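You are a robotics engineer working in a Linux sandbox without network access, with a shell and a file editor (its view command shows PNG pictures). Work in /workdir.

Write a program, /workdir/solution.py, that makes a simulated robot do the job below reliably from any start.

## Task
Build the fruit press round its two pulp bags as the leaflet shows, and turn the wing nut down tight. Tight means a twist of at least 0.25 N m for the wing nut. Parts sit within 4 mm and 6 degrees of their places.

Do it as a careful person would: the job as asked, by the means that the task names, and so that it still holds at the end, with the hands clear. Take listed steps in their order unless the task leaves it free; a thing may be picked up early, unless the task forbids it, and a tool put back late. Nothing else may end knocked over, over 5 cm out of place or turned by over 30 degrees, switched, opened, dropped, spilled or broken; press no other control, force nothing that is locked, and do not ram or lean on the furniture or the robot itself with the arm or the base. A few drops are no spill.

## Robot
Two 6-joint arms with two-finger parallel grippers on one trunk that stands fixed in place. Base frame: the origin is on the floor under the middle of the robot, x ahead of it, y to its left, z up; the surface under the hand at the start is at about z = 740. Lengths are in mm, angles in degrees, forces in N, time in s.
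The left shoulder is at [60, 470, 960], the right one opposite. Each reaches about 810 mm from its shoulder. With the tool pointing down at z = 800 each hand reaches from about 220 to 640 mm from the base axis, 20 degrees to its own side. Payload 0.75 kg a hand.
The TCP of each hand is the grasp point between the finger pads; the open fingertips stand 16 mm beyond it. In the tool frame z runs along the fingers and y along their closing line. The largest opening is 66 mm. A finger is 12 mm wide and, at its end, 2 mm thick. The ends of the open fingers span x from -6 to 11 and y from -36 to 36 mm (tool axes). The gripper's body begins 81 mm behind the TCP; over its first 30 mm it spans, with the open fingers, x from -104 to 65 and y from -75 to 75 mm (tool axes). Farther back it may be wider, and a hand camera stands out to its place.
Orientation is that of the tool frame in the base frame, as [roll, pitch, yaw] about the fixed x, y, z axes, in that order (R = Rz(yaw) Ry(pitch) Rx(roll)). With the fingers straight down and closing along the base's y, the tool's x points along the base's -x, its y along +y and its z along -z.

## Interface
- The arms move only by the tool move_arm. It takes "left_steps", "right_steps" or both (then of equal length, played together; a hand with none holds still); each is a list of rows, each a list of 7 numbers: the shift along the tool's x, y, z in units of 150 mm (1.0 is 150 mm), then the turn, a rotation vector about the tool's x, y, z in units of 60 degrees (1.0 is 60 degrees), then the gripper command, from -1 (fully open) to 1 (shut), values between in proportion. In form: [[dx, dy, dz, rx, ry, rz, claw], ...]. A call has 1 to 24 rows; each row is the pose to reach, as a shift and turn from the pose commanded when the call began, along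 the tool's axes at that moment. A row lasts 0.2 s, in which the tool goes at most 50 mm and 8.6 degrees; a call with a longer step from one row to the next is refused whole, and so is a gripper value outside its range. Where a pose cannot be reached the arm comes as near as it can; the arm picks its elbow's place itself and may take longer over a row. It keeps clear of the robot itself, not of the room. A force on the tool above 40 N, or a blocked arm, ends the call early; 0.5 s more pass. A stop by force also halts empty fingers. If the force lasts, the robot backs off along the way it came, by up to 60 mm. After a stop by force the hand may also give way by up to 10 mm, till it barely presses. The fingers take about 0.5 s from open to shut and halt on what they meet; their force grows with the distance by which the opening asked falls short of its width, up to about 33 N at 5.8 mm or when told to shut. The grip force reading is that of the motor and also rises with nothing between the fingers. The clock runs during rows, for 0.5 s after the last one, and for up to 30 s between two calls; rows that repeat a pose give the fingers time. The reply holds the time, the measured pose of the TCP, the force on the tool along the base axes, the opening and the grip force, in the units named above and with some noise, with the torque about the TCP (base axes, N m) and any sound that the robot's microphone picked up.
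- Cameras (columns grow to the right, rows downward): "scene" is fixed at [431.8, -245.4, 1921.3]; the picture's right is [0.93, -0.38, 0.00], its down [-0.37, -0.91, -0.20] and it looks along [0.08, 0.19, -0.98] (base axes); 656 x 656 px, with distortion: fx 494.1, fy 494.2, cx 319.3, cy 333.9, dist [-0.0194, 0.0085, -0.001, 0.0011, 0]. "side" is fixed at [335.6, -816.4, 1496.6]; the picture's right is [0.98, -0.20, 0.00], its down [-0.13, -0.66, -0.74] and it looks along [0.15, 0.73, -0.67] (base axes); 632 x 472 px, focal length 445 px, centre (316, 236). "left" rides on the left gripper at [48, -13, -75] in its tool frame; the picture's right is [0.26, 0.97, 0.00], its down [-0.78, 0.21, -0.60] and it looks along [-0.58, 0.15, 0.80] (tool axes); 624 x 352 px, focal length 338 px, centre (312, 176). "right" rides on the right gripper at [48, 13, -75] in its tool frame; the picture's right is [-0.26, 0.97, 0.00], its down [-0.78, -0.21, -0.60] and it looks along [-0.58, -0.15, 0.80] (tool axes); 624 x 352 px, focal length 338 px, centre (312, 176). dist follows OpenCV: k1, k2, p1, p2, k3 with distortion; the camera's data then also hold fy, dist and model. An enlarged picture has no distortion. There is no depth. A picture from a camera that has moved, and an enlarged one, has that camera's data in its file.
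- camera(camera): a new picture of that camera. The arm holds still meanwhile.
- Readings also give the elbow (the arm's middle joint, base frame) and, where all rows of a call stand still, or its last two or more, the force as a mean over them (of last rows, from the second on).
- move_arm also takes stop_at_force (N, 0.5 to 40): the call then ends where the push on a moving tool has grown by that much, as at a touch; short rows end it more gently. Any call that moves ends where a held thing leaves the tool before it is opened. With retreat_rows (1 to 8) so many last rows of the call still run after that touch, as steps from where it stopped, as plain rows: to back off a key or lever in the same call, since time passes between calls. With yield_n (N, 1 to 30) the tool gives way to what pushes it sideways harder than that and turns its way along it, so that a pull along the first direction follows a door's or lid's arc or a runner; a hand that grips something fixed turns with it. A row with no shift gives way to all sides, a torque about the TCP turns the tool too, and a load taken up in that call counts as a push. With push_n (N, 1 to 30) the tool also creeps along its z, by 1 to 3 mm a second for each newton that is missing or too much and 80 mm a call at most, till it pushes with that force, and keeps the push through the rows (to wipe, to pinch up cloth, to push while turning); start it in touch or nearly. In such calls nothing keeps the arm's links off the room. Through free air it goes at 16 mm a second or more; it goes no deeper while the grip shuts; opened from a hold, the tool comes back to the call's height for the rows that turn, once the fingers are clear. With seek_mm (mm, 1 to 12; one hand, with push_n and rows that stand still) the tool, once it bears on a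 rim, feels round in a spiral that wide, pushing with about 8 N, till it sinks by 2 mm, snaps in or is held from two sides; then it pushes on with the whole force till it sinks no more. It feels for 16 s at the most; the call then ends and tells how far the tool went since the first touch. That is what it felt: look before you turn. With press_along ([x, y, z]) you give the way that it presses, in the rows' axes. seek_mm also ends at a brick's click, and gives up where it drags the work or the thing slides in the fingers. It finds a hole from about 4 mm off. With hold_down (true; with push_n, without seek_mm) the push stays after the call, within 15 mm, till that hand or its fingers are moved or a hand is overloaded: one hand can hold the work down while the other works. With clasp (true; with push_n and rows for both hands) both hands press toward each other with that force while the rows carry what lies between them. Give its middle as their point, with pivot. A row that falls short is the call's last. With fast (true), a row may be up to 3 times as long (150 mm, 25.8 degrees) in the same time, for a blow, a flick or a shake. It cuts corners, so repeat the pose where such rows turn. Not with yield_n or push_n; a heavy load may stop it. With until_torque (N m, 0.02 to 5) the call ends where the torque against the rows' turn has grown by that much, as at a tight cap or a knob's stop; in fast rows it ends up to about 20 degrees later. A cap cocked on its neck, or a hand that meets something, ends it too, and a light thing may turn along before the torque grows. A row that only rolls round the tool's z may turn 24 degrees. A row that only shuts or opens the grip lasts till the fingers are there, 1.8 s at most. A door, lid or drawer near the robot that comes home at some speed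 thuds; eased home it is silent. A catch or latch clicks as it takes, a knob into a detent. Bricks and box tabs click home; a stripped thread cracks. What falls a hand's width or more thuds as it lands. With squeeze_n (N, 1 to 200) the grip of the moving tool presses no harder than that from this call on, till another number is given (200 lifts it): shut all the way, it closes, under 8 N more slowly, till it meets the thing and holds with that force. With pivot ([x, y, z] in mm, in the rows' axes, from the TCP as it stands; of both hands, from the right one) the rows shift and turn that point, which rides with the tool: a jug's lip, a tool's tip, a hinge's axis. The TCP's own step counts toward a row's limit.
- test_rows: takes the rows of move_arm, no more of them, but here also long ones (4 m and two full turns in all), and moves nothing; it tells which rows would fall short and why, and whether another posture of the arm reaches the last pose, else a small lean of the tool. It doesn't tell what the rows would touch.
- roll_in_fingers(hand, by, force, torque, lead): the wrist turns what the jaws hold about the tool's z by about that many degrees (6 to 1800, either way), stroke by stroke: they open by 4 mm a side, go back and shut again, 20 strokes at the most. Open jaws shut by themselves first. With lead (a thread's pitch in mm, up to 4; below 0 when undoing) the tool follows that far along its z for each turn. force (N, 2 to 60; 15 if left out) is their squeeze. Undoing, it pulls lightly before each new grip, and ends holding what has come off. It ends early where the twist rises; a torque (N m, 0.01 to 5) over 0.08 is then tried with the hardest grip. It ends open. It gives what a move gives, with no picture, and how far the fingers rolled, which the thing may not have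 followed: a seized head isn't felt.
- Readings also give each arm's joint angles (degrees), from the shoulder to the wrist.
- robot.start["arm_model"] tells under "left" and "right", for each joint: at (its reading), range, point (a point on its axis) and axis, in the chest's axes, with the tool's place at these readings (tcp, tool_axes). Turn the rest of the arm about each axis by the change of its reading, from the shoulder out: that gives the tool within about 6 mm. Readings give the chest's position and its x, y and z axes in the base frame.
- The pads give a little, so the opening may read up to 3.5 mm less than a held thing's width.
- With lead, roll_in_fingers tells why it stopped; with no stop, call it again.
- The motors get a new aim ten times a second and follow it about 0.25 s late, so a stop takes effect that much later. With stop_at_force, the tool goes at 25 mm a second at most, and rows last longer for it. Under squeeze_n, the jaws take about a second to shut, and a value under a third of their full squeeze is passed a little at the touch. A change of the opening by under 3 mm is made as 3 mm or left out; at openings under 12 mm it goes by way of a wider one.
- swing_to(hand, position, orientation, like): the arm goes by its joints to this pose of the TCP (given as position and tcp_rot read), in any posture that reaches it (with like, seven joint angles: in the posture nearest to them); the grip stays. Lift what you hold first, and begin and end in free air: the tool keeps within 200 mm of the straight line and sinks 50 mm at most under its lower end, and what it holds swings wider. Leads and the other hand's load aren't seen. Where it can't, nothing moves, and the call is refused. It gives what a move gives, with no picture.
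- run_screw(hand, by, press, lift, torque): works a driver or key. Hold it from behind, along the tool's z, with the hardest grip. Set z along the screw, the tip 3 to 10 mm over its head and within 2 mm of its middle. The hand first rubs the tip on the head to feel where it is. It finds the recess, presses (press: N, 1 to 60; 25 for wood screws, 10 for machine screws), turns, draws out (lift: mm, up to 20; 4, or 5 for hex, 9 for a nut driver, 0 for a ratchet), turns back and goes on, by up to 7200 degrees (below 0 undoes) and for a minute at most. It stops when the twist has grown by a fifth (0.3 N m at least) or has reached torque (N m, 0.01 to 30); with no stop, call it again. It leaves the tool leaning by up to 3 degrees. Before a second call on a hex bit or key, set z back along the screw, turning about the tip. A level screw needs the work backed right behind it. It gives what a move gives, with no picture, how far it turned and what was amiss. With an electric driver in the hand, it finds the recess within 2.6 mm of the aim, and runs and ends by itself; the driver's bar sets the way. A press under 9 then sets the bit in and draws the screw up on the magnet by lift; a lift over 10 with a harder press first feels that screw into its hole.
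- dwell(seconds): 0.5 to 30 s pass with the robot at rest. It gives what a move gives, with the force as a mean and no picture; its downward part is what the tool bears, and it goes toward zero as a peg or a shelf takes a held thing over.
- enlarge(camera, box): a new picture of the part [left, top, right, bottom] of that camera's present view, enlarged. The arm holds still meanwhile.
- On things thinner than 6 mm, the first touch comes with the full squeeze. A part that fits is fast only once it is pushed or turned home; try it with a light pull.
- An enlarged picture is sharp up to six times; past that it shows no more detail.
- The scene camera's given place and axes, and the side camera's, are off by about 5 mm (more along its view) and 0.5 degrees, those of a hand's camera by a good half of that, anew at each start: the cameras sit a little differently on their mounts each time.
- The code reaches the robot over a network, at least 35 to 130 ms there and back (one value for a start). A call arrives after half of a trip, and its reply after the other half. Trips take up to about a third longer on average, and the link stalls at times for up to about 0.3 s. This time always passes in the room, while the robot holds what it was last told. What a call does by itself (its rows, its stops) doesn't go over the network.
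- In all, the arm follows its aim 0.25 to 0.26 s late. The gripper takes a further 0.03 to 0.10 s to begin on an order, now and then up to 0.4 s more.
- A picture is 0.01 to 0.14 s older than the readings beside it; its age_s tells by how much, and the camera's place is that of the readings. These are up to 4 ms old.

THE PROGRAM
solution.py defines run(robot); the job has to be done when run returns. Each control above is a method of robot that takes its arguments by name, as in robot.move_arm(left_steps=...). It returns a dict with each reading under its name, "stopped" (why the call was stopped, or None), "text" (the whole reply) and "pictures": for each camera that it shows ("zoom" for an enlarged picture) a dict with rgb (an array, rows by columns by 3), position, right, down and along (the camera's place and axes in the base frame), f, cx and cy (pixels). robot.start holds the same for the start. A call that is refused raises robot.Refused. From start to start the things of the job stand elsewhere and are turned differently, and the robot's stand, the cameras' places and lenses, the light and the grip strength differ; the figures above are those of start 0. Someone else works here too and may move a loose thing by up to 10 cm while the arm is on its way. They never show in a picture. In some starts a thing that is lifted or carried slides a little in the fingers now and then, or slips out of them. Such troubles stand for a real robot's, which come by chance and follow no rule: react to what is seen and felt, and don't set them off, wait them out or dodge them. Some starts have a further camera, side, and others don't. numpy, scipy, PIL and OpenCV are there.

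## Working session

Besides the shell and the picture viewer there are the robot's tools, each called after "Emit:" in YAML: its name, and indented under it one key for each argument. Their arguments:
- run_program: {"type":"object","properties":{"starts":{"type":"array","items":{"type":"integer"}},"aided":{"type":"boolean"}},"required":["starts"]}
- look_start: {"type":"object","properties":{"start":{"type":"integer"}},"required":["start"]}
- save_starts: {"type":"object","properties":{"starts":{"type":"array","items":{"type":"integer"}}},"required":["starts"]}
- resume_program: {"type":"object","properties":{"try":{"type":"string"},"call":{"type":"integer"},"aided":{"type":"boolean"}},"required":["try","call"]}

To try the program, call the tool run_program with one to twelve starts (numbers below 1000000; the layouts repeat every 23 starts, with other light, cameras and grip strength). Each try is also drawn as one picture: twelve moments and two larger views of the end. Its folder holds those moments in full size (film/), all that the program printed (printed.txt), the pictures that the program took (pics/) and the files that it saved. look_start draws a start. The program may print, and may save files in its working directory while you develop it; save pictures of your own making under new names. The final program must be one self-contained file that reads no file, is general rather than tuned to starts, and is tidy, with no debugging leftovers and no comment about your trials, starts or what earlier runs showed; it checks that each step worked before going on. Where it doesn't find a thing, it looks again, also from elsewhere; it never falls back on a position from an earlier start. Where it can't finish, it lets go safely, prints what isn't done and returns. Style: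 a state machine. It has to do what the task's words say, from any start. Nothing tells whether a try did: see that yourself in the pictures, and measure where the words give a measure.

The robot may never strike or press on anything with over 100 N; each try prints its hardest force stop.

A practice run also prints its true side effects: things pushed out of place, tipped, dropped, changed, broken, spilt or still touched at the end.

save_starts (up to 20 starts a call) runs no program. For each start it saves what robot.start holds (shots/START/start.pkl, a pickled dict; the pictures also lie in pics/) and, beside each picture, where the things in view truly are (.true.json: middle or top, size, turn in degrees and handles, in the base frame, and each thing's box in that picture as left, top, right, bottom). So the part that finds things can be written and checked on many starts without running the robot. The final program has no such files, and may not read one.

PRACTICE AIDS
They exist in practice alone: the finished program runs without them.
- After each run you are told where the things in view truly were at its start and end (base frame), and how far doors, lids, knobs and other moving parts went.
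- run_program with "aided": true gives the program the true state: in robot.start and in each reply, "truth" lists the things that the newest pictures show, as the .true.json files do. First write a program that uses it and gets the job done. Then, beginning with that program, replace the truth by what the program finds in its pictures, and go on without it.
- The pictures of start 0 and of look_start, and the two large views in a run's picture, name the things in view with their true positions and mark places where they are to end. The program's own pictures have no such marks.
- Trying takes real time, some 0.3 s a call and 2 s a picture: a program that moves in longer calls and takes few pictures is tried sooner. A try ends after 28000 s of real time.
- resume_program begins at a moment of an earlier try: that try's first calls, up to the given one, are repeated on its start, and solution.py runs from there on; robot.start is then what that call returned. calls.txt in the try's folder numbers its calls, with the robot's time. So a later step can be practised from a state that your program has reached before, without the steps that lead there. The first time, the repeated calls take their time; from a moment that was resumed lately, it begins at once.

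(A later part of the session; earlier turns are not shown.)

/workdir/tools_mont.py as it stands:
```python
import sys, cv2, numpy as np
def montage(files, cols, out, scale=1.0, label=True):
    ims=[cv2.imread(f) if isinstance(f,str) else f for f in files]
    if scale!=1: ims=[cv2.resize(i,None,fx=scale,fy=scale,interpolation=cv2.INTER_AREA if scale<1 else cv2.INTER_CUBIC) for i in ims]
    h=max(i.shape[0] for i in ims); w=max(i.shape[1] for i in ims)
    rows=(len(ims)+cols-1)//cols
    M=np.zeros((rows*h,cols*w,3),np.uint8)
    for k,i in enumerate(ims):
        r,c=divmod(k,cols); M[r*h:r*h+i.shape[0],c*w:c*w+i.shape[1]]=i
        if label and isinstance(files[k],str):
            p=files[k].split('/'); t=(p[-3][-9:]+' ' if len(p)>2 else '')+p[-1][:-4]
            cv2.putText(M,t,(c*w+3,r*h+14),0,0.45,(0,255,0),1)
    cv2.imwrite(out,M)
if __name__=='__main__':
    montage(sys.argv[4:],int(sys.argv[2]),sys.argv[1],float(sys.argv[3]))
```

```bash
cd /workdir; cat src/70_skills.py src/80_machine.py devlog.py
```

```text
# ---------------------------------------------------------------- handling parts

CLEAR_FIT = 0.42


def holds(arm):
    """Whether the jaws stand as wide as the part that they should hold."""
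    return -6 < arm.opening - arm.width < 9


def check_hold(arm):
    if not holds(arm):
        kind = arm.load.kind
        arm.hold(None)
        raise Trouble(f"the {kind.name} is not in the {arm.hand} hand")


def take(cell, taking, cover):
    """From the outer end of its way in, an arm closes in on the part, looking as it goes, and grips it."""
    arm, part, views = taking.arm, taking.part, []
    guess, obstacles = Part(part.kind, part.pose), cell.obstacles(part)
    for offset in taking.way.shifts[::-1]:
        arm.glide(shift(offset) @ taking.tool)
        views.append(arm.picture(cover))
        views[-1].doubt = Calibration.SCATTER
        seen = cell.measure(guess, views, shift(guess.middle), (4, 4, 3, 4, 4, 4), obstacles, (6, 4, 3, 2))
        if seen.quality > CLEAR_FIT:
            part.pose = guess.pose = seen.pose
    if seen.quality < CLEAR_FIT:
        raise Trouble(f"the {part.kind.name} is not where it was")
    arm.glide(taking.tool, pace=10)
    arm.settle(taking.tool, PAD, 1.5, 2)
    grasp = inv(part.pose) @ arm.tool
    arm.set_jaws(0)
    arm.width = taking.width
    arm.hold(Part(part.kind, inv(grasp)))
    check_hold(arm)


def look_in_hand(cell, arm, grasp, cover=Solids()):
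    """Finds how the load sits in the jaws, which may have squared it to a grasp."""
    view = arm.picture(cover)
    view.doubt = np.zeros((6, 6))
    guesses = [arm.held, Part(arm.load.kind, arm.tool @ inv(grasp))]
    seen = max((cell.measure(guess, [view], arm.tool @ shift(PAD), (2.5, 1.5, 2.5, 3, 5, 3), Solids()) for guess in guesses),
               key=lambda part: part.quality)
    arm.load.pose = inv(arm.tool) @ (seen if seen.quality > CLEAR_FIT else guesses[1]).pose


def back_off(cell, arm, liked, extra=Solids()):
    """Moves an arm, with its load, out of a tight spot."""
    way = way_out(arm, arm.tool, arm.q, arm.opening, cell.obstacles() + extra, liked, arm.load)
    arm.glide(*(way.outward(arm.tool) if way else [shift(50 * unit(liked[0])) @ arm.tool]))


def pick(cell, taking):
    arm = taking.arm
    arm.set_jaws(taking.opening)
    cell.travel(arm, taking.way.q[-1], taking.way.q)
    take(cell, taking, cell.other(arm).solids())
    cell.loose.remove(taking.part)
    back_off(cell, arm, [Z])
    check_hold(arm)
    look_in_hand(cell, arm, taking.grasp)


def hand_over(cell, giver, q, taking):
    """The giver holds its load out at the readings q, and the other arm takes it."""
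    taker = taking.arm
    if giver.room(q, taker.solids()) < 25:
        cell.park(taker)
    cell.travel(giver, q)
    giver.glide(giver.calibration.tool(q))
    check_hold(giver)
    taking.part.pose = giver.held.pose
    taker.set_jaws(taking.opening)
    if not cell.go(taker, taking.way.q[-1]):
        raise Trouble(f"the {taker.hand} arm finds no way to the other hand")
    take(cell, taking, giver.solids())
    giver.hold(None)
    giver.set_jaws(giver.width + 2 * STAND_OFF)
    back_off(cell, giver, backward(giver.tool)[1:], taker.solids() + taker.held.solids)
    check_hold(taker)
    taker.glide(taker.tool)
    look_in_hand(cell, taker, taking.grasp, giver.solids())


def measure_load(cell, arm, sigmas):
    """Finds the load next to the press, so that the arm's readings tell where it is."""
    check_hold(arm)
    views = cell.press_views(arm.held)
    seen = cell.measure(arm.held, views, arm.tool @ shift(PAD), sigmas, STANDS + bodies(cell.built))
    if seen.quality < CLEAR_FIT:
        raise Trouble(f"the {seen.kind.name} does not show clearly in the hand")
    arm.load.pose = inv(arm.tool) @ seen.pose


def put(cell, arm, job, putting):
    """Sets the load into its place, trying again where it catches, and lets it go."""
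    kind, other = job.kind, cell.other(arm)

    def tool_at(height, offset=0.0):
        return shift(height * Z + offset) @ putting.goal @ inv(arm.load.pose)

    sweep = [*putting.way_in.q, *putting.way_back.q]
    poised = Part(kind, shift(job.poised * Z) @ putting.goal)
    cell.travel(arm, putting.way_in.q[-1], sweep)
    edges = apply(poised.pose, kind.edges.points)
    cell.watch(other, edges[np.argsort(edges[:, 2])[:2 * len(edges) // 3]][::2],
               STANDS + bodies(cell.built) + arm.solids(arm.joints(tool_at(job.poised), sweep[0])),
               Solids.union(arm.solids(q) for q in sweep) + poised.solids + arm.held.solids)
    arm.glide(tool_at(job.poised + 4, putting.way_in.shifts[1]))
    measure_load(cell, arm, (2.5, 2.5, 2.5, 2, 3, 2))
    arm.glide(tool_at(job.poised + 4, putting.way_in.shifts[0]), tool_at(job.poised + 4))
    foot = inv(putting.goal)[:3, :3] @ Z * -np.ptp(apply(putting.goal, kind.corners)[:, 2]) / 2
    for attempt in range(6):
        measure_load(cell, arm, (1.5, 1.5, 1.5, 1.5, 2, 1.5))
        dither = 0.4 * max(attempt - 1, 0) * heading(137 * attempt)
        arm.glide(tool_at(job.poised, dither))
        arm.settle(tool_at(job.poised, dither), apply(arm.load.pose, foot[None])[0], job.play)
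        first = max(job.entry - 12, putting.drop)
        for height in np.linspace(first, putting.drop, 1 + int(np.ceil((first - putting.drop) / 45))):
            arm.glide(tool_at(height, dither), pace=7, free=False)
            caught = arm.miss(tool_at(height), PAD)[2] > 5
            if caught:
                break
        if not caught:
            break
        arm.glide(tool_at(job.poised + 4), free=False)
    else:
        raise Trouble(f"the {kind.name} does not go into its place")
    arm.hold(None)
    arm.set_jaws(arm.width + 2 * LET_GO)
    arm.glide(*putting.way_back.outward(arm.tool))


def inspect(cell, job, goal):
    """The part as it sits near its goal."""
    part = Part(job.kind, goal)
    return cell.measure(part, cell.press_views(part), shift(part.middle), (3, 3, 5, 3, 3, 4), STANDS + bodies(cell.built),
                        (6, 4, 3, 2))


# ---------------------------------------------------------------- the state machine

class State(enum.Enum):
    START, SURVEY, CHOOSE, PICK, CARRY, HAND_OVER, PUT, CHECK, RECOVER, FINISH, END = range(11)


class Builder:
    """Works through the leaflet. Each state is a method that returns the next state."""

    def __init__(self, robot):
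        self.cell, self.jobs = Cell(robot), list(LEAFLET)
        self.arm = self.plan = self.values = None
        self.surveys = self.passes = self.troubles = 0

    @property
    def job(self):
        return self.jobs[0]

    def run(self, state=State.START):
        while state is not State.END:
            try:
                state = getattr(self, state.name.lower())()
            except Trouble as trouble:
                print(f"{state.name}: {trouble}")
                self.troubles += 1
                state = State.END if state is State.FINISH else State.RECOVER if self.troubles < 8 else State.FINISH

    def start(self):
        self.cell.find_press()
        return State.SURVEY

    def survey(self):
        self.cell.survey(30 * heading(137 * self.surveys) * bool(self.surveys))
        self.surveys += 1
        return State.CHOOSE

    def choose(self):
        cell, job = self.cell, self.job
        parts = [part for part in cell.loose if part.kind is job.kind]
        if not parts:
            raise Trouble(f"no {job.kind.name} is in view")
        self.values = {arm: job.values(arm, cell.obstacles()) for arm in cell.arms}
        self.plan = (plan_picking(cell.arms, parts, job, self.values, cell.obstacles, SQUARE)
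                     or plan_picking(cell.arms, parts, job, self.values, cell.obstacles, ASKEW))
        if not self.plan:
            raise Trouble(f"no {job.kind.name} can be taken")
        return State.PICK

    def pick(self):
        self.arm, self.passes = self.plan.arm, 0
        pick(self.cell, self.plan)
        return State.CARRY

    def carry(self):
        arm, other, obstacles = self.arm, self.cell.other(self.arm), self.cell.obstacles()
        self.plan = plan_putting(arm, arm.load, arm.width, self.job, obstacles)
        if not self.passes and (not self.plan or self.plan.score < self.values[other].max() - PASSING - 2):
            passing = plan_passing(arm, arm.load, arm.width, other, self.values[other], obstacles)
            if passing:
                self.plan = passing
                return State.HAND_OVER
        if not self.plan:
            raise Trouble(f"the {self.job.kind.name} cannot be set down as it is held")
        return State.PUT

    def hand_over(self):
        self.passes += 1
        hand_over(self.cell, self.arm, *self.plan)
        self.arm = self.cell.other(self.arm)
        return State.CARRY

    def put(self):
        put(self.cell, self.arm, self.job, self.plan)
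        return State.CHECK

    def check(self):
        seen = inspect(self.cell, self.job, self.plan.goal)
        self.cell.built.append(Part(self.job.kind, self.plan.goal))
        self.jobs.pop(0)
        return State.CHOOSE if self.jobs else State.FINISH

    def recover(self):
        for arm in self.cell.arms:
            if arm.load:
                return State.FINISH
            if arm.room(arm.q, self.cell.obstacles() + GROUND) < 15:
                arm.set_jaws(max(arm.opening, arm.width + 2 * LET_GO))
                back_off(self.cell, arm, backward(arm.tool))
        return State.SURVEY

    def finish(self):
        for arm in self.cell.arms:
            if not arm.load:
                self.cell.park(arm)
        print("not done: " + ", ".join(job.kind.name for job in self.jobs) if self.jobs else "the press is built")
        return State.END


def run(robot):
    Builder(robot).run()


# ======================================================================== development only
import pickle, time, os, traceback, sys
np.set_printoptions(precision=1, suppress=True, linewidth=250)
class D: log=None; pics=0; time=0; calls=0; servo=[]; n=0; fits=[]; robot=None; states={}; real={}
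def LOG(*a):
    if D.log is None: D.log=open('log.txt','w',buffering=1)
    print(f'{D.time:.0f}s c{D.calls} u{time.process_time():.0f}',*a,file=D.log)
class Spy:
    def __init__(s,r): s.r=r; s.start=r.start; s.Refused=r.Refused
    def __getattr__(s,name):
        f=getattr(s.r,name)
        def g(**k):
            t0=time.time(); r=f(**k); D.calls+=1; D.real[name]=D.real.get(name,0)+time.time()-t0; D.time=r.get('time',D.time); D.reply=r
            if name in('camera','enlarge'):
                D.pics+=1
                for p in r['pictures'].values(): p['index']=D.pics
            elif r.get('stopped'): LOG('STOPPED',name,r['stopped'])
            return r
        return g
def wrap(owner,name,after=None,before=None):
    f=owner[name] if isinstance(owner,dict) else getattr(owner,name)
    def g(*a,**k):
        b=before(*a,**k) if before else None
        r=f(*a,**k)
        if after: after(r,b,*a,**k)
        return r
    if isinstance(owner,dict): owner[name]=g
    else: setattr(owner,name,g)
_of=View.of.__func__
def _of2(cls,picture,*a,**k):
    v=_of(cls,picture,*a,**k); v.index=picture.get('index'); return v
View.of=classmethod(_of2)
def tile(view,part,guess,cover,size=300):
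    d=np.linalg.norm(part.middle-view.eye); radius=np.linalg.norm(part.kind.corners,axis=1).max()+18
    k=max(size/(2*radius*view.focal/d),size/view.size[0]); c=np.clip(view.project(part.middle),np.minimum(size/2/k,view.size/2),np.maximum(view.size-size/2/k,view.size/2))
    M=np.array([[k,0,size/2-k*c[0]],[0,k,size/2-k*c[1]]])
    im=cv2.warpAffine((255*(np.clip(view.image[...,::-1]-12,0,255)/255)**.75).astype(np.uint8),M,(size,size))
    e=part.kind.edges.at(part.pose); L=PRESS_EDGES
    for e,col,cv in ((e,(0,255,0),cover+part.kind.core.at(part.pose)),(L,(255,128,0),cover.grown(-1)+part.solids)):
        e=e[view.shown(e,cv)]
        for a,b in zip(view.project(e.points-.4*e.halves),view.project(e.points+.4*e.halves)):
            cv2.line(im,tuple(((M@[*a,1])*16).astype(int).tolist()),tuple(((M@[*b,1])*16).astype(int).tolist()),col,1,cv2.LINE_AA,4)
    cv2.putText(im,f'{D.n}/{getattr(view,"index","")} q{part.quality:.2f}',(3,14),0,.45,(255,255,255),1)
    return im
def _measured(r,b,cell,part,views,frame,sigmas,cover,*a):
    D.n+=1; who=sys._getframe(2).f_code.co_name
    LOG(f'  fit{D.n} {who} {part.kind.name} q{r.quality:.2f} views',[getattr(v,'index',None) for v in views],'d',twist(inv(frame)@r.pose@inv(part.pose)@frame),'at',r.middle)
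    os.makedirs('fits',exist_ok=True)
    if views: cv2.imwrite(f'fits/{D.n:03d}.jpg',np.hstack([tile(v,r,part,cover) for v in views]),[1,88])
    D.fits.append(dict(n=D.n,who=who,kind=part.kind.name,guess=part.pose,pose=r.pose,q=r.quality,frame=frame,sigmas=sigmas,built=[(p.kind.name,p.pose) for p in cell.built],
        views=[dict(index=getattr(v,'index',None),T=v.T,doubt=v.doubt,q=getattr(v,'q',None),opening=getattr(v,'opening',None)) for v in views],arms=[(a.q,a.opening,a.tool) for a in cell.arms]))
wrap(Cell,'measure',_measured)
_refine=locate_camera
def _located(r,T0,view,*a):
    LOG(f'    cam {getattr(view,"index","top")}',*((f'q{r.quality:.2f} n{r.count}',r.d[:3],r.d[3:].round(2).tolist()) if r else ['none']))
wrap(globals(),'locate_camera',_located)
def _lag(r,b,slack,aim,q,change,travel): pass
def _glided(r,q0,arm,*tools,**k):
    want=arm.joints(tools[-1],arm.q); aim=joints_near(arm.hand,arm.q,arm.aim)
    D.servo.append(dict(hand=arm.hand,q0=q0,want=want,aim=aim,q=arm.q,weight=arm.slack.weight,kind=arm.load and arm.load.kind.name,free=k.get('free',True),legs=len(tools),time=D.time,state=arm.slack.state.copy(),force=arm.force,op='glide'))
    foot=PAD if not arm.load else apply(arm.load.pose,arm.load.kind.corners)[np.argsort(apply(arm.held.pose,arm.load.kind.corners)[:,2])[:len(arm.load.kind.corners)//2]].mean(0)
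    LOG(f'  glide {arm.hand[0]}{"" if k.get("free",True) else "*"} {np.linalg.norm(arm.tool[:3,3]-arm.calibration.tool(q0)[:3,3]):.0f}mm miss',arm.miss(tools[-1],foot),'F',arm.force.round(),f'open {arm.opening}')
wrap(Arm,'glide',_glided,lambda arm,*a,**k:arm.q.copy())
def _swung(r,q0,arm,q):
    D.servo.append(dict(hand=arm.hand,q0=q0,want=q,aim=joints_near(arm.hand,arm.q,arm.aim),q=arm.q,weight=arm.slack.weight,kind=arm.load and arm.load.kind.name,free=True,time=D.time,op='swing'))
    LOG(f'  swing {arm.hand[0]}',q.round().astype(int),'err',arm.q-q)
wrap(Arm,'swing',_swung,lambda arm,*a:arm.q.copy())
wrap(Arm,'set_jaws',lambda r,b,arm,o,*a,**k:LOG(f'  jaws {arm.hand[0]} {o:.0f} -> {arm.opening} force',D.reply.get(arm.hand+'_finger_force')))
def _surveyed(r,b,cell,*a):
    LOG('survey',' '.join(f'{p.kind.name[:3]}{p.middle.round().astype(int).tolist()}q{p.quality*100:.0f}'.replace(', ',',') for p in cell.loose))
    for a in cell.arms: LOG('cal',a.hand,a.calibration.values[6:12],a.calibration.values[16:])
wrap(Cell,'survey',_surveyed)
def _finder(r,b,f,top,views,parts):
    D.finder=f
wrap(Finder,'__init__',_finder)
def _top(r,b,cell,*a):
    f=D.finder; im=(255*(np.clip(f.top.image[...,::-1]-12,0,255)/255)**.8).astype(np.uint8)
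    for p in f.parts:
        e=p.kind.edges.at(p.pose); e=e[f.top.shown(e,p.kind.core.at(p.pose))]
        cv2.polylines(im,f.top.project(e.points[:,None]+e.halves[:,None]*[[.5],[-.5]]).round().astype(np.int32),False,(0,255,0),1)
    cv2.imwrite(f'survey{D.pics}.jpg',cv2.rotate(im,cv2.ROTATE_90_COUNTERCLOCKWISE))
    pickle.dump(dict(scene=cell.scene,pics=D.pics,built=[(p.kind.name,p.pose) for p in cell.built],loose=[(p.kind.name,p.pose,p.quality) for p in cell.loose],views=[dict(index=v.index,T=v.T,doubt=v.doubt,cover=(v.cover.planes,v.cover.corners)) for v in f.views[1:]]),open(f'survey{D.pics}.pkl','wb')); D.finder=None
wrap(Cell,'survey',_top)
def describe(p):
    if isinstance(p,tuple): return 'pass '+describe(p[1])
    if isinstance(p,Taking): return f'take {p.part.kind.name}{p.part.middle.round()} {p.arm.hand} w{p.width:.0f} pad{apply(p.grasp,PAD[None])[0].round()} dir{p.tool[:3,2].round(2).tolist()} q{p.q.round()} way{p.way.shifts[1].round()} score {p.score:.1f} skew {np.linalg.norm(twist(inv(p.grasp)@p.approach)[3:]):.0f}'
    if isinstance(p,Putting): return f'put {p.goal[:3,3].round()} drop {p.drop} q{p.way_in.q[0].round()} in{p.way_in.shifts.round().tolist()} back{p.way_back.shifts[1].round()} score {p.score:.1f}'
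    return str(p)
def snapshot(b):
    c=b.cell; P=lambda ps:[(p.kind.name,p.pose,p.quality) for p in ps]
    return dict(calls=D.calls,left=len(b.jobs),loose=P(c.loose),built=P(c.built),scene=c.scene,whole={k:(v[:,:,:0] if k=='rgb' else v) for k,v in c.robot.start['pictures']['scene'].items()},
        arms=[dict(aim=a.aim,q=a.q,claw=a.claw,opening=a.opening,width=a.width,cal=dict(a.calibration.__dict__),slack={k:np.copy(v) for k,v in a.slack.__dict__.items() if k!='hand'},load=a.load and P([a.load])[0]) for a in c.arms])
for _s in State:
    if _s is not State.END:
        def _before(b,_s=_s):
            LOG(_s.name,b.jobs and b.job.kind.name,describe(b.plan) if _s.name in('PICK','HAND_OVER','PUT') else '')
            if b.cell.scene is not None: D.states[D.calls,_s.name]=snapshot(b)
        wrap(Builder,_s.name.lower(),None,_before)
_print=print
def print(*a,**k):
    _print(*a,**k)
    if 'file' not in k: LOG('PRINT',*a)
def main(builder): builder.run()
def resume_from(robot): return None
def run(robot):
    try:
        spy=Spy(robot); src=resume_from(robot)
        if src:
            folder,call=src[:2]; folder='/workdir/runs/'+folder; D.time=robot.start.get('time',0)
            spy.start=pickle.load(open(folder+'/start.pkl' if os.path.exists(folder+'/start.pkl') else '/workdir/shots/%s/start.pkl'%folder.split('start')[1],'rb'))
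        pickle.dump({k:v for k,v in spy.start.items() if k!='truth'},open('start.pkl','wb'))
        b=Builder(spy)
        if src:
            S=pickle.load(open(folder+'/states.pkl','rb')); key=[k for k in S if k[0]==call][-1]; restore(b,S[key]); b.jobs=b.jobs[len(b.jobs)-S[key]['left']:]; D.calls=call; D.state=State[key[1]]
        main(b)
    except Exception: LOG(traceback.format_exc()); _print(traceback.format_exc()[-600:])
    finally:
        pickle.dump(dict(servo=D.servo,fits=D.fits),open('data.pkl','wb')); pickle.dump(D.states,open('states.pkl','wb'))
        _print(f'time {D.time:.0f} calls {D.calls} pics {D.pics} cpu {time.process_time():.0f}'); LOG({k:round(v) for k,v in D.real.items()})
KIND={k.name:k for k in KINDS}
def restore(b,s):
    c=b.cell; P=lambda ps:[Part(KIND[n],np.array(T),q) for n,T,q in ps]
    c.loose,c.built,c.scene=P(s['loose']),P(s['built']),s['scene']; c.stands=STANDS+TRUNK.at(s['arms'][0]['cal']['base'])
    for a,t in zip(c.arms,s['arms']):
        a.aim,a.q,a.claw,a.opening,a.width=t['aim'],t['q'],t['claw'],t['opening'],t['width']; a.calibration.__dict__.update(t['cal']); a.slack.__dict__.update(t['slack']); a.slack.weight=float(a.slack.weight)
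        a.load=t['load'] and P([t['load']])[0]
        if a.load: b.arm=a
```

```bash
cd /workdir; ls runs | tail -30; ls runs/017_start11 runs/017_start11/film | head -80; cat mock.py; cat devstarts.py; cat tmp/m_first.py; cat tmp/m_exp.py; cat off.py; cat lg; cat tools_sub.py
```

```text
007_start16
007_start17
007_start18
007_start19
007_start20
007_start21
007_start22
008_start0
008_start12
009_start0
009_start12
010_start0
011_start1
011_start18
011_start27
011_start4
011_start6
012_start6
013_start0
013_start3
014_start0
014_start3
015_start0
015_start11
015_start13
015_start3
015_start5
015_start8
016_start5
017_start11
runs/017_start11:
calls.txt
data.pkl
film
film.png
fits
log.txt
pics
printed.txt
solution.py
start.pkl
states.pkl

runs/017_start11/film:
00_0s.png
01_12s.png
02_31s.png
03_42s.png
04_54s.png
05_74s.png
06_92s.png
07_103s.png
08_115s.png
09_129s.png
10_156s.png
11_178s.png
"""Kinematic mock: perfect arms, no pictures. usage: ./py mock.py layouts..."""
import sys, os, pickle, time, traceback, numpy as np, dev
import warnings; warnings.simplefilter('ignore')
def one(l):
    os.makedirs(f'/workdir/tmp/mock{l}',exist_ok=True); os.chdir(f'/workdir/tmp/mock{l}')
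    G={'__name__':'sol'}; exec(compile(open('/workdir/lib.py').read()+open('/workdir/devlog.py').read(),'sol.py','exec'),G)
    class S: pass
    s=S(); s.__dict__=G; K={k.name:k for k in s.KINDS}
    o=pickle.load(open('/workdir/tmp/data.pkl','rb'))[l]
    class Robot:
        class Refused(Exception): pass
        def __init__(r):
            r.start=dev.start(l); r.t=0; r.q={h:np.delete(r.start[h+'_joint angles'],2).astype(float) for h in s.HANDS}; r.open={h:66. for h in s.HANDS}; r.b=None; r.gripped={}
        def reply(r):
            d=dict(time=r.t,stopped=None,text='')
            for h in s.HANDS:
                T=s.forward(h,r.q[h]); d.update({h+'_position':T[:3,3],h+'_tcp_rot':s.Rotation.from_matrix(T[:3,:3]).as_euler('xyz',degrees=True),h+'_joint angles':np.insert(r.q[h],2,0),h+'_opening':r.open[h],h+'_contact_force':[0,0,0],h+'_moment':[0,0,0],h+'_finger_force':0})
            return d
        def swing_to(r,hand,position,orientation,like): r.q[hand]=np.delete(like,2); r.t+=2.5; return r.reply()
        def dwell(r,seconds): r.t+=seconds; return r.reply()
        def move_arm(r,**k):
            for h in s.HANDS:
                if h+'_steps' in k:
                    rows=np.array(k[h+'_steps']); T=s.forward(h,r.q[h]); prev=T; assert len(rows)<=24
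                    for row in rows:
                        N=T@s.motion(row[:6]*[150,150,150,60,60,60]); d=s.twist(s.inv(prev)@N); prev=N
                        if np.linalg.norm(d[:3])>50 or np.linalg.norm(d[3:])>8.6: raise r.Refused(f'step {d}')
                        r.q[h]=s.joints_near(h,r.q[h],N)
                    r.open[h]=max(33*(1-rows[-1,6]),r.gripped.get(h,0)); r.t+=.5+.2*len(rows)
            return r.reply()
        def camera(r,camera):
            a=[a for a in r.b.cell.arms if a.hand==camera][0]; T=s.forward(camera,r.q[camera])@a.calibration.given_mount
            return dict(pictures={camera:dict(rgb=np.zeros((352,624,3),np.uint8),position=T[:3,3],right=T[:3,0],down=T[:3,1],along=T[:3,2],f=338,cx=312,cy=176)})
        def enlarge(r,camera,box): return dict(pictures=dict(zoom=dict(rgb=np.zeros((64,64,3),np.uint8),f=338,cx=32,cy=32)))
    r=Robot(); b=r.b=s.Builder(s.Spy(r)); c=b.cell
    def find_press():
        for a in c.arms: a.swing(s.PARKED); a.calibration.base=o['hands'][a.hand][2].base
        c.scene=o['scene']; c.stands=s.STANDS+s.TRUNK.at(a.calibration.base)
    def survey(*a):
        for a in c.arms: c.park(a)
        if not c.loose and not c.built:
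            c.loose=[s.Part(K[n],T,q) for n,T,q in pickle.load(open(f'/workdir/tmp/parts{l}.pkl','rb')) if q>.5]
            for p in c.loose: p.pose=s.shift(max(0,-s.GROUND.distance(p.points,5).min()-1)*s.Z)@p.pose
        else: raise s.Trouble('skip')
    c.find_press,c.survey=find_press,survey; c.measure=lambda part,*a,**k:s.Part(part.kind,part.pose,.8); G['locate_camera']=lambda *a:None
    s.Slack.lag=lambda self,q,ch:0*q; s.Slack.learn=lambda *a:None
    take=G['take']
    def take2(cell,taking,*a):
        r.gripped[taking.arm.hand]=taking.width; return take(cell,taking,*a)
    G['take']=take2
    rec=b.recover; skipped=[]
    def recover():
        skipped.append(b.job.kind.name); b.troubles=0
        for a in c.arms: a.hold(None); r.q[a.hand]=s.PARKED.copy(); a.read(r.reply()); a.aim=s.forward(a.hand,a.q)
        c.built.append(s.Part(b.job.kind,b.job.goal)); b.jobs.pop(0); return s.State.CHOOSE if b.jobs else s.State.FINISH
    b.recover=recover
    hold=s.Arm.hold
    def hold2(a,load):
        if not load: r.gripped.pop(a.hand,None)
        hold(a,load)
    s.Arm.hold=hold2; out=[]; G['_print']=lambda *a,**k:print(*a,**k) if 'file' in k else out.append(' '.join(map(str,a)))
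    t=time.process_time()
    try: b.run()
    except Exception: out.append(traceback.format_exc()[-900:])
    return f'{l}: sim {r.t:.0f}s pics {s.D.pics} calls {s.D.calls} cpu {time.process_time()-t:.0f} | '+' | '.join(out)
if __name__=='__main__':
    from multiprocessing import Pool
    for o in Pool(2).imap(one,list(map(int,sys.argv[1:])) or range(23)): print(o,flush=True)
STARTS={(334,113,1005,269,-104,1074):0,(322,147,1035,310,-171,1106):1,(282,62,1065,349,-229,1070):2,(330,126,1037,275,-89,1081):3,(338,99,1043,268,-104,1066):4,(344,78,1033,296,-193,1132):5,(345,69,1004,343,-238,1042):6,(328,130,1005,324,-138,1005):7,(325,138,1030,264,-116,1072):8,(273,94,1085,325,-137,1039):9,(281,68,1045,316,-158,1093):10,(344,74,1004,322,-145,1049):11,(274,91,1076,314,-163,1106):12,(308,175,1060,340,-91,1004):13,(319,152,1063,334,-115,1005):14,(332,119,1005,325,-137,1062):15,(324,141,1005,304,-180,1097):16,(332,119,1005,302,-184,1107):17,(340,95,1004,330,-126,1004):18,(344,76,1004,341,-240,1063):19,(266,113,1073,272,-95,1078):20,(377,179,1005,335,-109,1005):21,(304,180,1102,321,-144,1005):22,(315,161,1064,326,-132,1006):23,(335,110,1005,304,-180,1094):24,(348,54,1004,315,-160,1082):25,(324,140,1035,332,-120,1005):26,(338,101,1048,326,-133,1051):27,(345,71,1004,407,-358,1067):28,(282,60,1082,443,-334,1045):29,(340,94,1004,270,-102,1072):30,(308,174,1105,278,-77,1078):31,(335,112,1027,390,-217,1006):32,(337,105,1005,350,-228,1059):33,(344,75,1004,378,-176,1005):34,(266,113,1088,313,-165,1063):35,(323,144,1061,335,-111,1005):36,(316,158,1051,333,-114,1005):37,(338,102,1004,320,-148,1006):38,(327,134,1036,321,-145,1005):39}
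def which(robot):
    p=np.array(robot.start['left_position']+robot.start['right_position']); return STARTS[min(STARTS,key=lambda k:np.abs(p-k).sum())]
def main(b):
    s=which(b.cell.robot); LOG('start',s)
    L=LEAFLET; b.jobs={0:L[:4],3:L[:4],5:L[1:4],8:L[1:4],11:[L[12],L[-1]],13:[L[-1]]}[s]; b.troubles=6; b.run()
def resume_from(robot): return ('015_start5',69) if robot.start['time']<100 else ('015_start11',122)
def flips(b):
    a=b.arm
    def sw(q):
        try: q=np.array(q,float); T=forward(a.hand,q); a.call(a.robot.swing_to,hand=a.hand,position=T[:3,3].tolist(),orientation=roll_pitch_yaw(T),like=np.insert(q,2,0).tolist()); a.aim=T; LOG('sw ok',q,a.q); return True
        except Trouble as t: LOG('sw',q,t); return False
    def rows(*qs,step=8,**k):
        path=[]; q0=joints_near(a.hand,a.q,a.aim)
        for q in qs:
            q=np.array(q,float); T=forward(a.hand,np.linspace(q0,q,41)); d=twist(inv(T[:-1])@T[1:]); n=int(40*max(np.linalg.norm(d[:,:3],axis=1).max()/(5.5*step),np.linalg.norm(d[:,3:],axis=1).max()/step))+1
            path+=list(np.linspace(q0,q,n+1)[1:]); q0=q
        t=D.time
        try: a.play(forward(a.hand,np.array(path)),**k); LOG('rows',len(path),f'{D.time-t:.1f}s',q,np.delete(D.reply[a.hand+'_joint angles'],2),D.reply['text'][:0])
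        except Trouble as e: LOG('rows',q,e)
        a.read(D.reply); a.aim=forward(a.hand,a.q) if np.abs(a.q-q).max()>5 else a.aim
    rows([50,5,90,20,60,-100],[43,0,100,45,40,-35])
    if sw([43,0,100,45,-40,-35]): sw([43,0,100,45,40,-35])
    sw([43,0,100,45,15,-35]); 
    if sw([43,0,100,45,-15,-35]): sw([43,0,100,45,15,-35])
    rows([43,0,100,45,30,-35]); rows([43,0,100,45,-30,-35]); rows([43,0,100,45,30,-35])
    rows([30,10,80,-30,-45,40]); rows([50,0,100,100,50,-90]); rows([30,0,90,-60,-40,100],step=14,fast=True); rows([45,5,100,30,60,-60],step=14,fast=True)
    sw([30,10,80,-30,-45,40]); sw([43,17,89,45,-44,-35]); sw([43,0,100,45,40,-35])
def nut(b):
    c=b.cell; l,a=c.arms; c.built=c.built[:1]
    part=Part(NUT,shift([0,0,987.]))
    def look():
        p=c.measure(part,c.press_views(part),shift(part.middle),(1,1,3,1,1,40),STANDS+bodies(c.built),(8,6,4,3,2)); part.pose=p.pose
        LOG('NUT',p.middle,'yaw',np.degrees(np.arctan2(p.pose[1,0],p.pose[0,0])).round(1),'tilt',angle_between(p.pose[:3,2],Z).round(1))
    look(); a.set_jaws(0)
    out=-a.calibration.frames(a.q)[0][:3,3]; az=np.degrees(np.arctan2(out[1],out[0])); C=np.array([5.5,0,6])
    def tools(R,angles,z): return shift(36*heading(angles)+np.multiply.outer(z+0*angles,Z))@R@shift(-C)
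    Rs=(turn(Z,az+np.array([0,-15,15]))[:,None,None]@turn(Y,180-np.arange(30,66,5))[:,None]@turn(Z,np.array([0,180]))).reshape(-1,4,4)
    q,ease=postures(a,np.array([tools(R,np.arange(0,360,30.),1000) for R in Rs])); sc=ease.max(1)*.5-Rs[:,2,2]*10; i=sc.argmax(); R=Rs[i]; LOG('crank',R[:3,2],q[i,0])
    yaw=np.degrees(np.arctan2(part.pose[1,0],part.pose[0,0])); ang=yaw+70
    a.glide(shift(30*Z)@a.tool)
    top=tools(R,np.array(ang),part.middle[2]+42); qq=a.calibration.joints(top)[ease[i].argmax()]
    c.go(a,qq,part.solids); a.glide(top); a.glide(shift(-30*Z)@top)
    for k in range(5):
        angles=ang-np.arange(15,241 if k==0 else 361,15.); a.glide(*tools(R,angles,part.middle[2]+11),free=False); ang=angles[-1]
        p=apply(a.tool,C[None])[0]; LOG('tip',np.hypot(*p[:2]).round(1),np.degrees(np.arctan2(p[1],p[0])).round(1),ang%360,p[2].round(1),D.reply['text'][-200:] if k==0 else '')
        part.pose=shift(part.middle-2*Z)@turn(Z,np.degrees(np.arctan2(p[1],p[0]))-18); look()
def main(b):
    (flips if D.calls==69 else nut)(b)
"""offline access to a run: from off import *; b=at(run,start,call)"""
import pickle,os,glob,warnings; warnings.simplefilter('ignore')
from dv import *
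exec(open('/workdir/devlog.py').read().split('KIND={')[1].join(['KIND={','']))
def folder(r,s): return '/workdir/runs/%03d_start%d'%(r,s)
def states(r,s): return pickle.load(open(folder(r,s)+'/states.pkl','rb'))
def data(r,s): return pickle.load(open(folder(r,s)+'/data.pkl','rb'))
def pic(r,s,i):
    fs=[f for f in sorted(glob.glob(folder(r,s)+'/pics/*.png'),key=lambda f:int(f.split('/')[-1].split('_')[0])) if not f.split('/')[-1].startswith('000')]; return dev.loadpic(fs[i-1])
def at(r,s,call=None,state=None):
    class R: start=dev.start(s if s<40 else s%23)
    b=Builder(R()); S=states(r,s); k=[k for k in S if (call is None or k[0]<=call) and (state is None or k[1]==state)][-1]; restore(b,S[k]); return b
#!/bin/bash
# lg run start from to : compact log
awk -v a=${3:-0} -v b=${4:-99999} '{c=substr($2,2)+0; if(c>=a&&c<=b) print}' /workdir/runs/$(printf %03d $1)_start$2/log.txt | sed -E 's/ u[0-9]+ +/ /; s/\[ +/[/g; s/ +/ /g; s/\. / /g; s/\.\]/]/g; s/, /,/g' | cut -c1-${W:-230}
def sub(p,a,b,n=1):
    p=p if '/' in p or p.endswith('.py') else __import__('glob').glob(f'/workdir/src/{p}*.py')[0]
    s=open(p).read(); assert s.count(a)>=1,(p,a); open(p,'w').write(s.replace(a,b) if n==0 else s.replace(a,b,n))
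def swap(p,start,end,new):
    """replace from the text start up to (not including) the text end"""
    p=p if '/' in p or p.endswith('.py') else __import__('glob').glob(f'/workdir/src/{p}*.py')[0]
    s=open(p).read(); i=s.index(start); j=s.index(end,i+1) if end else len(s); open(p,'w').write(s[:i]+new+s[j:])
```

View /workdir/start0/pics/000_side.png

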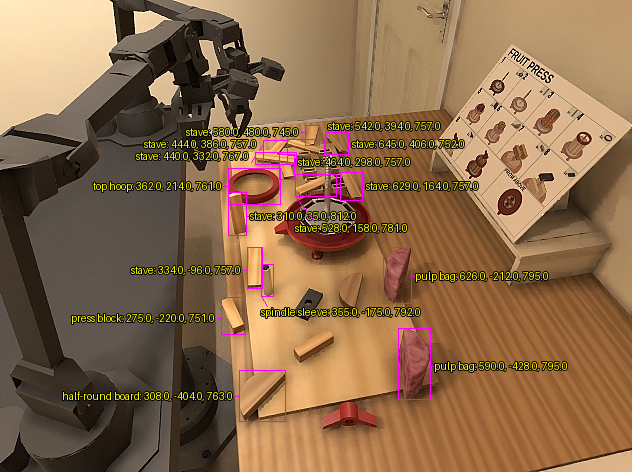

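```bash
cd /workdir; ls tmp | tr '\n' ' '; echo; cat dev.py | head -60; cat dv.py | head -40; W=200 ./lg 17 11 | tail -32; ./lg 15 11 | grep jaws
```

```text
G.pkl V.pkl V2.pkl V3.pkl a.png a1.py a2.py an3.py an3b.py an4.py an5.py an6.py b.png cal.pkl cal2.pkl cal3.pkl data.pkl e0.png e1.png e2.png e3.png e4.png e5.png edges.py f0.png f1.png f10.png f11.png f12.png f13.png f14.png f15.png f16.png f17.png f18.png f19.png f2.png f20.png f21.png f22.png f3.png f4.png f5.png f6.png f7.png f8.png f9.png fing_005_start0_left.png fing_005_start0_right.png fing_005_start23_left.png fing_005_start23_right.png fitk.py g0.png g1.png g2.png g3.png g4.png grip.py log.pkl m.png m_exp.py m_first.py mkdata.py mock0 mock11 mock3 mock5 mock8 o1.txt o2.txt p1.py p2.py p3.py parts0.pkl parts1.pkl parts10.pkl parts11.pkl parts12.pkl parts13.pkl parts14.pkl parts15.pkl parts16.pkl parts17.pkl parts18.pkl parts19.pkl parts2.pkl parts20.pkl parts21.pkl parts22.pkl parts3.pkl parts4.pkl parts5.pkl parts6.pkl parts7.pkl parts8.pkl parts9.pkl s_bag.png s_block.png s_board.png s_hoop.png s_nut.png s_plate.png s_sleeve.png s_stave.png src_v1 t1.py t10.py t11.py t12.py t13.py t14.py t15.py t16.py t17.py t18.py t19.py t2.py t20.py t3.py t4.py t5.py t6.py t7.py t8.py t9.py top0.png top1.png top10.png top11.png top12.png top13.png top14.png top15.png top16.png top17.png top18.png top19.png top2.png top20.png top21.png top22.png top3.png top4.png top5.png top6.png top7.png top8.png top9.png tops0.png tops12.png tops18.png tops6.png 
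import pickle, json, cv2, numpy as np
from tools_mont import montage
def start(s): return pickle.load(open(f'/workdir/shots/{s}/start.pkl','rb'))
def truth(s): return json.load(open(f'/workdir/shots/{s}/pics/000_scene.true.json'))['things']
def proj(p,X):
    X=np.asarray(X,float); d=X-np.asarray(p['position'])
    x=d@np.asarray(p['right']); y=d@np.asarray(p['down']); z=d@np.asarray(p['along'])
    x=x/z; y=y/z
    if 'dist' in p:
        k1,k2,p1,p2,k3=p['dist']; r2=x*x+y*y; g=1+k1*r2+k2*r2*r2+k3*r2**3
        x,y=x*g+2*p1*x*y+p2*(r2+2*x*x), y*g+p1*(r2+2*y*y)+2*p2*x*y
    return np.stack([p['f']*x+p['cx'],p.get('fy',p['f'])*y+p['cy']],-1)
def top(p,z=757,x0=200,x1=820,y0=-620,y1=680,res=1.0):
    xs=np.arange(x1,x0,-res); ys=np.arange(y1,y0,-res)
    X,Y=np.meshgrid(xs,ys,indexing='ij')
    uv=proj(p,np.stack([X,Y,np.full_like(X,z)],-1)).astype(np.float32)
    return cv2.remap(p['rgb'][...,::-1].copy(),uv[...,0]-.5,uv[...,1]-.5,cv2.INTER_CUBIC)
def loadpic(path):
    p=json.load(open(path[:-4]+'.json'))
    for k in ('position','right','down','along','dist'):
        if k in p: p[k]=np.array(p[k],float)
    p['rgb']=cv2.imread(path)[...,::-1].copy()
    return p
def ray(p,u,v):
    d=np.asarray(p['along'])+np.asarray(p['right'])*(u-p['cx'])/p['f']+np.asarray(p['down'])*(v-p['cy'])/p.get('fy',p['f'])
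    return np.asarray(p['position'],float), d/np.linalg.norm(d)
def tri(*obs):
    A=np.zeros((3,3)); b=np.zeros(3)
    for p,u,v in obs:
        o,d=ray(p,u,v); M=np.eye(3)-np.outer(d,d); A+=M; b+=M@o
    X=np.linalg.solve(A,b)
    return X.round(1),[round(float(np.linalg.norm(np.cross(X-ray(*o)[0],ray(*o)[1]))),1) for o in obs]
def onz(p,u,v,z):
    o,d=ray(p,u,v); return o+d*(z-o[2])/d[2]
import glob
def rundir(l): return glob.glob(f'/workdir/runs/00[67]_start{l}')[0]
def zooms(l): return [loadpic(f) for f in sorted(glob.glob(rundir(l)+'/pics/*_zoom.png'))]
def hands(l,h): return [loadpic(f) for f in sorted(glob.glob(rundir(l)+f'/pics/*_{h}.png'))][1:]
def mosaic(Z,z=757,x0=220,x1=820,y0=-560,y1=660,res=1.0):
    xs=np.arange(x1,x0,-res); ys=np.arange(y1,y0,-res)
    X,Y=np.meshgrid(xs,ys,indexing='ij'); P=np.stack([X,Y,np.full_like(X,z)],-1)
    out=np.zeros(X.shape+(3,),np.uint8); best=np.full(X.shape,-1e9)
    for p in Z:
        uv=proj(p,P).astype(np.float32); H,W=p['rgb'].shape[:2]
        m=np.minimum(np.minimum(uv[...,0],W-uv[...,0]),np.minimum(uv[...,1],H-uv[...,1]))
        im=cv2.remap(p['rgb'][...,::-1].copy(),uv[...,0]-.5,uv[...,1]-.5,cv2.INTER_CUBIC)
        k=(m>best)&(m>0); out[k]=im[k]; best[k]=m[k]
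    return out
import sys; sys.path.insert(0,'/workdir')
import dev, pickle, time, glob, json
from lib import *
from tools_mont import montage
np.set_printoptions(precision=2,suppress=True,linewidth=200)
def read_pose(r,h): return pose(Rotation.from_euler('xyz',r[h+'_tcp_rot'],degrees=True).as_matrix(),r[h+'_position'])
def unshade(view):
    return np.ascontiguousarray(np.clip(view.image-12,0,255)[...,::-1].astype(np.uint8))
def draw(view,items,scale=2,cover=Solids(),gamma=.8):
    im=cv2.resize((255*(unshade(view)/255)**gamma).astype(np.uint8),None,fx=scale,fy=scale,interpolation=cv2.INTER_CUBIC)
    for it in items:
        e,col=it[:2]; e=e[view.shown(e,it[2] if len(it)>2 else cover)]
        for a,b in zip(view.project(e.points-.55*e.halves),view.project(e.points+.55*e.halves)):
            cv2.line(im,tuple((((a+.5)*scale-.5)*16).astype(int).tolist()),tuple((((b+.5)*scale-.5)*16).astype(int).tolist()),col,1,cv2.LINE_AA,4)
    return im
def dataset(l,verbose=False):
    Zs=dev.zooms(l); st=dev.start(l); t0=time.process_time()
    base=find_kit(Zs[0]); T0=base@camera_pose(Zs[0])
    top=View.overhead([View.of(p,T0) for p in Zs[1:]],(-300,290),(-640,640)); before=top.T
    f=locate_camera(top,spread([12,12,8,.5,.5,.6])); t1=time.process_time()
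    if verbose: print(l,'kit',twist(inv(base)),'scene',f.d,round(f.quality,2),round(t1-t0,1),'s')
    log=pickle.load(open(dev.rundir(l)+'/log.pkl','rb')); views={}; cal={}
    for h in HANDS:
        mount=inv(read_pose(st,h))@camera_pose(st['pictures'][h]); c=cal[h]=Calibration(h,base,mount); views[h]=[]; out=[]
        for p,e in zip(dev.hands(l,h),[e for e in log if e['h']==h]):
            q=joints_near(h,np.delete(e['r'][h+'_joint angles'],2),camera_pose(p)@inv(mount))
            T,cov=c.expect(q); v=View.of(p,T); 
            v.cover=finger_solids(66).grown(3).at(c.tool(q))
            f=locate_camera(v,cov); c.learn(q,v.T,f.information); v.q=q; v.cover=finger_solids(66).grown(2).at(v.T@inv(c.mount)); views[h].append(v)
            out.append(f'{f.quality:.2f}/{f.count:.0f}/{np.linalg.norm(f.d[:3]):.1f}')
        res=np.array([twist(inv(c.expect(v.q)[0])@v.T) for v in views[h]])
        if verbose: print('  ',h[0],' '.join(out),'res',np.abs(res[:,:3]).max().round(1),np.abs(res[:,3:]).max().round(2),'roll',c.values[11].round(1),'cam',c.values[16:].round(1),round(time.process_time()-t1,1),'s'); t1=time.process_time()
    return dict(base=base,top=top,views=views,cal=cal)

def shape_fit(build,params,items,rounds=6,slacks=(2,1.5,1,.8,.6,.5),sig=3.0,verbose=True):
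    """items: dicts(views, pose, frame(optional), cov, cover). build(p)->(edges, body). Fits params with each item's pose free."""
    p=dict(params); names=list(p); p0=np.array([p[n] for n in names],float)
    for it in range(rounds):
        slack=slacks[min(it,len(slacks)-1)]
        E0,body=build(p); dE=[]
150s c135 cam 6 q0.89 n169 [0.2 -0.1 -0.6] [-0.01,-0.01,-0.04]
150s c135 fit2 look nut q0.82 views [4,5,6] d [0.1 -0.1 1.2 -0.2 0.1 -4 ] at [0 0.1 986.3]
150s c135 NUT [0 0.1 986.3] yaw 174.2 tilt 0.2
157s c137 glide r* 40mm miss [-22.9 28.1 10.8] F [1 8 9] open 0.0
157s c137 tip 62.1 159.8 190.1967146557355 1008.0 
157s c138 cam 7 none
157s c139 cam 8 none
157s c140 cam 9 none
157s c140 fit3 look nut q0.23 views [7,8,9] d [-1.3 0.4 -0.7 -1.3 -2 -12.1] at [-1.2 0.5 983.7]
157s c140 NUT [-1.2 0.5 983.7] yaw 129.7 tilt 2.3
164s c142 glide r* 50mm miss [19.4 -21.5 -0.8] F [-3 -12 1] open 0.0
164s c142 tip 32.0 -120.2 190.1967146557355 993.9 
164s c143 cam 10 none
164s c144 cam 11 none
164s c145 cam 12 none
164s c145 fit4 look nut q0.23 views [10,11,12] d [0.1 -0.5 1 -0.6 -0.8 -96.3] at [-1.1 -0.1 982.7]
164s c145 NUT [-1.1 -0.1 982.7] yaw 125.5 tilt 0.9
171s c147 glide r* 25mm miss [0.8 -3.1 -1.5] F [-4 -7 -0] open 0.0
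171s c147 tip 35.9 -164.8 190.19671465573538 992.2 
171s c148 cam 13 none
171s c149 cam 14 none
171s c150 cam 15 none
171s c150 fit5 look nut q0.24 views [13,14,15] d [-1.7 1.2 2.9 -0.2 -0.4 -47.2] at [-2.8 1.1 983.6]
171s c150 NUT [-2.8 1.1 983.6] yaw 130.0 tilt 0.5
178s c152 glide r* 31mm miss [22.8 -24.6 0.7] F [-4 -14 3] open 0.0
178s c152 tip 33.3 -112.5 190.19671465573538 995.3 
178s c153 cam 16 none
178s c154 cam 17 none
178s c155 cam 18 none
178s c155 fit6 look nut q0.25 views [16,17,18] d [-0.5 -1 0.9 0.2 0.3 -109.4] at [-3.3 0.1 982.5]
178s c155 NUT [-3.3 0.1 982.5] yaw 120.1 tilt 0.4
178s c155 {'camera': 13,'enlarge': 11,'move_arm': 90,'swing_to': 9}
69s c58 jaws r 47 -> 47.0 force 0.0
77s c65 jaws r 0 -> 37.7 force 32.7
83s c70 jaws l 66 -> 65.9 force 0.0
99s c86 jaws r 42 -> 42.5 force 0.0
102s c91 jaws r 44 -> 42.5 force 0.0
111s c99 jaws r 0 -> 31.8 force 33.0
119s c104 jaws l 66 -> 65.9 force 0.1
134s c121 jaws r 39 -> 38.9 force 0.1
```

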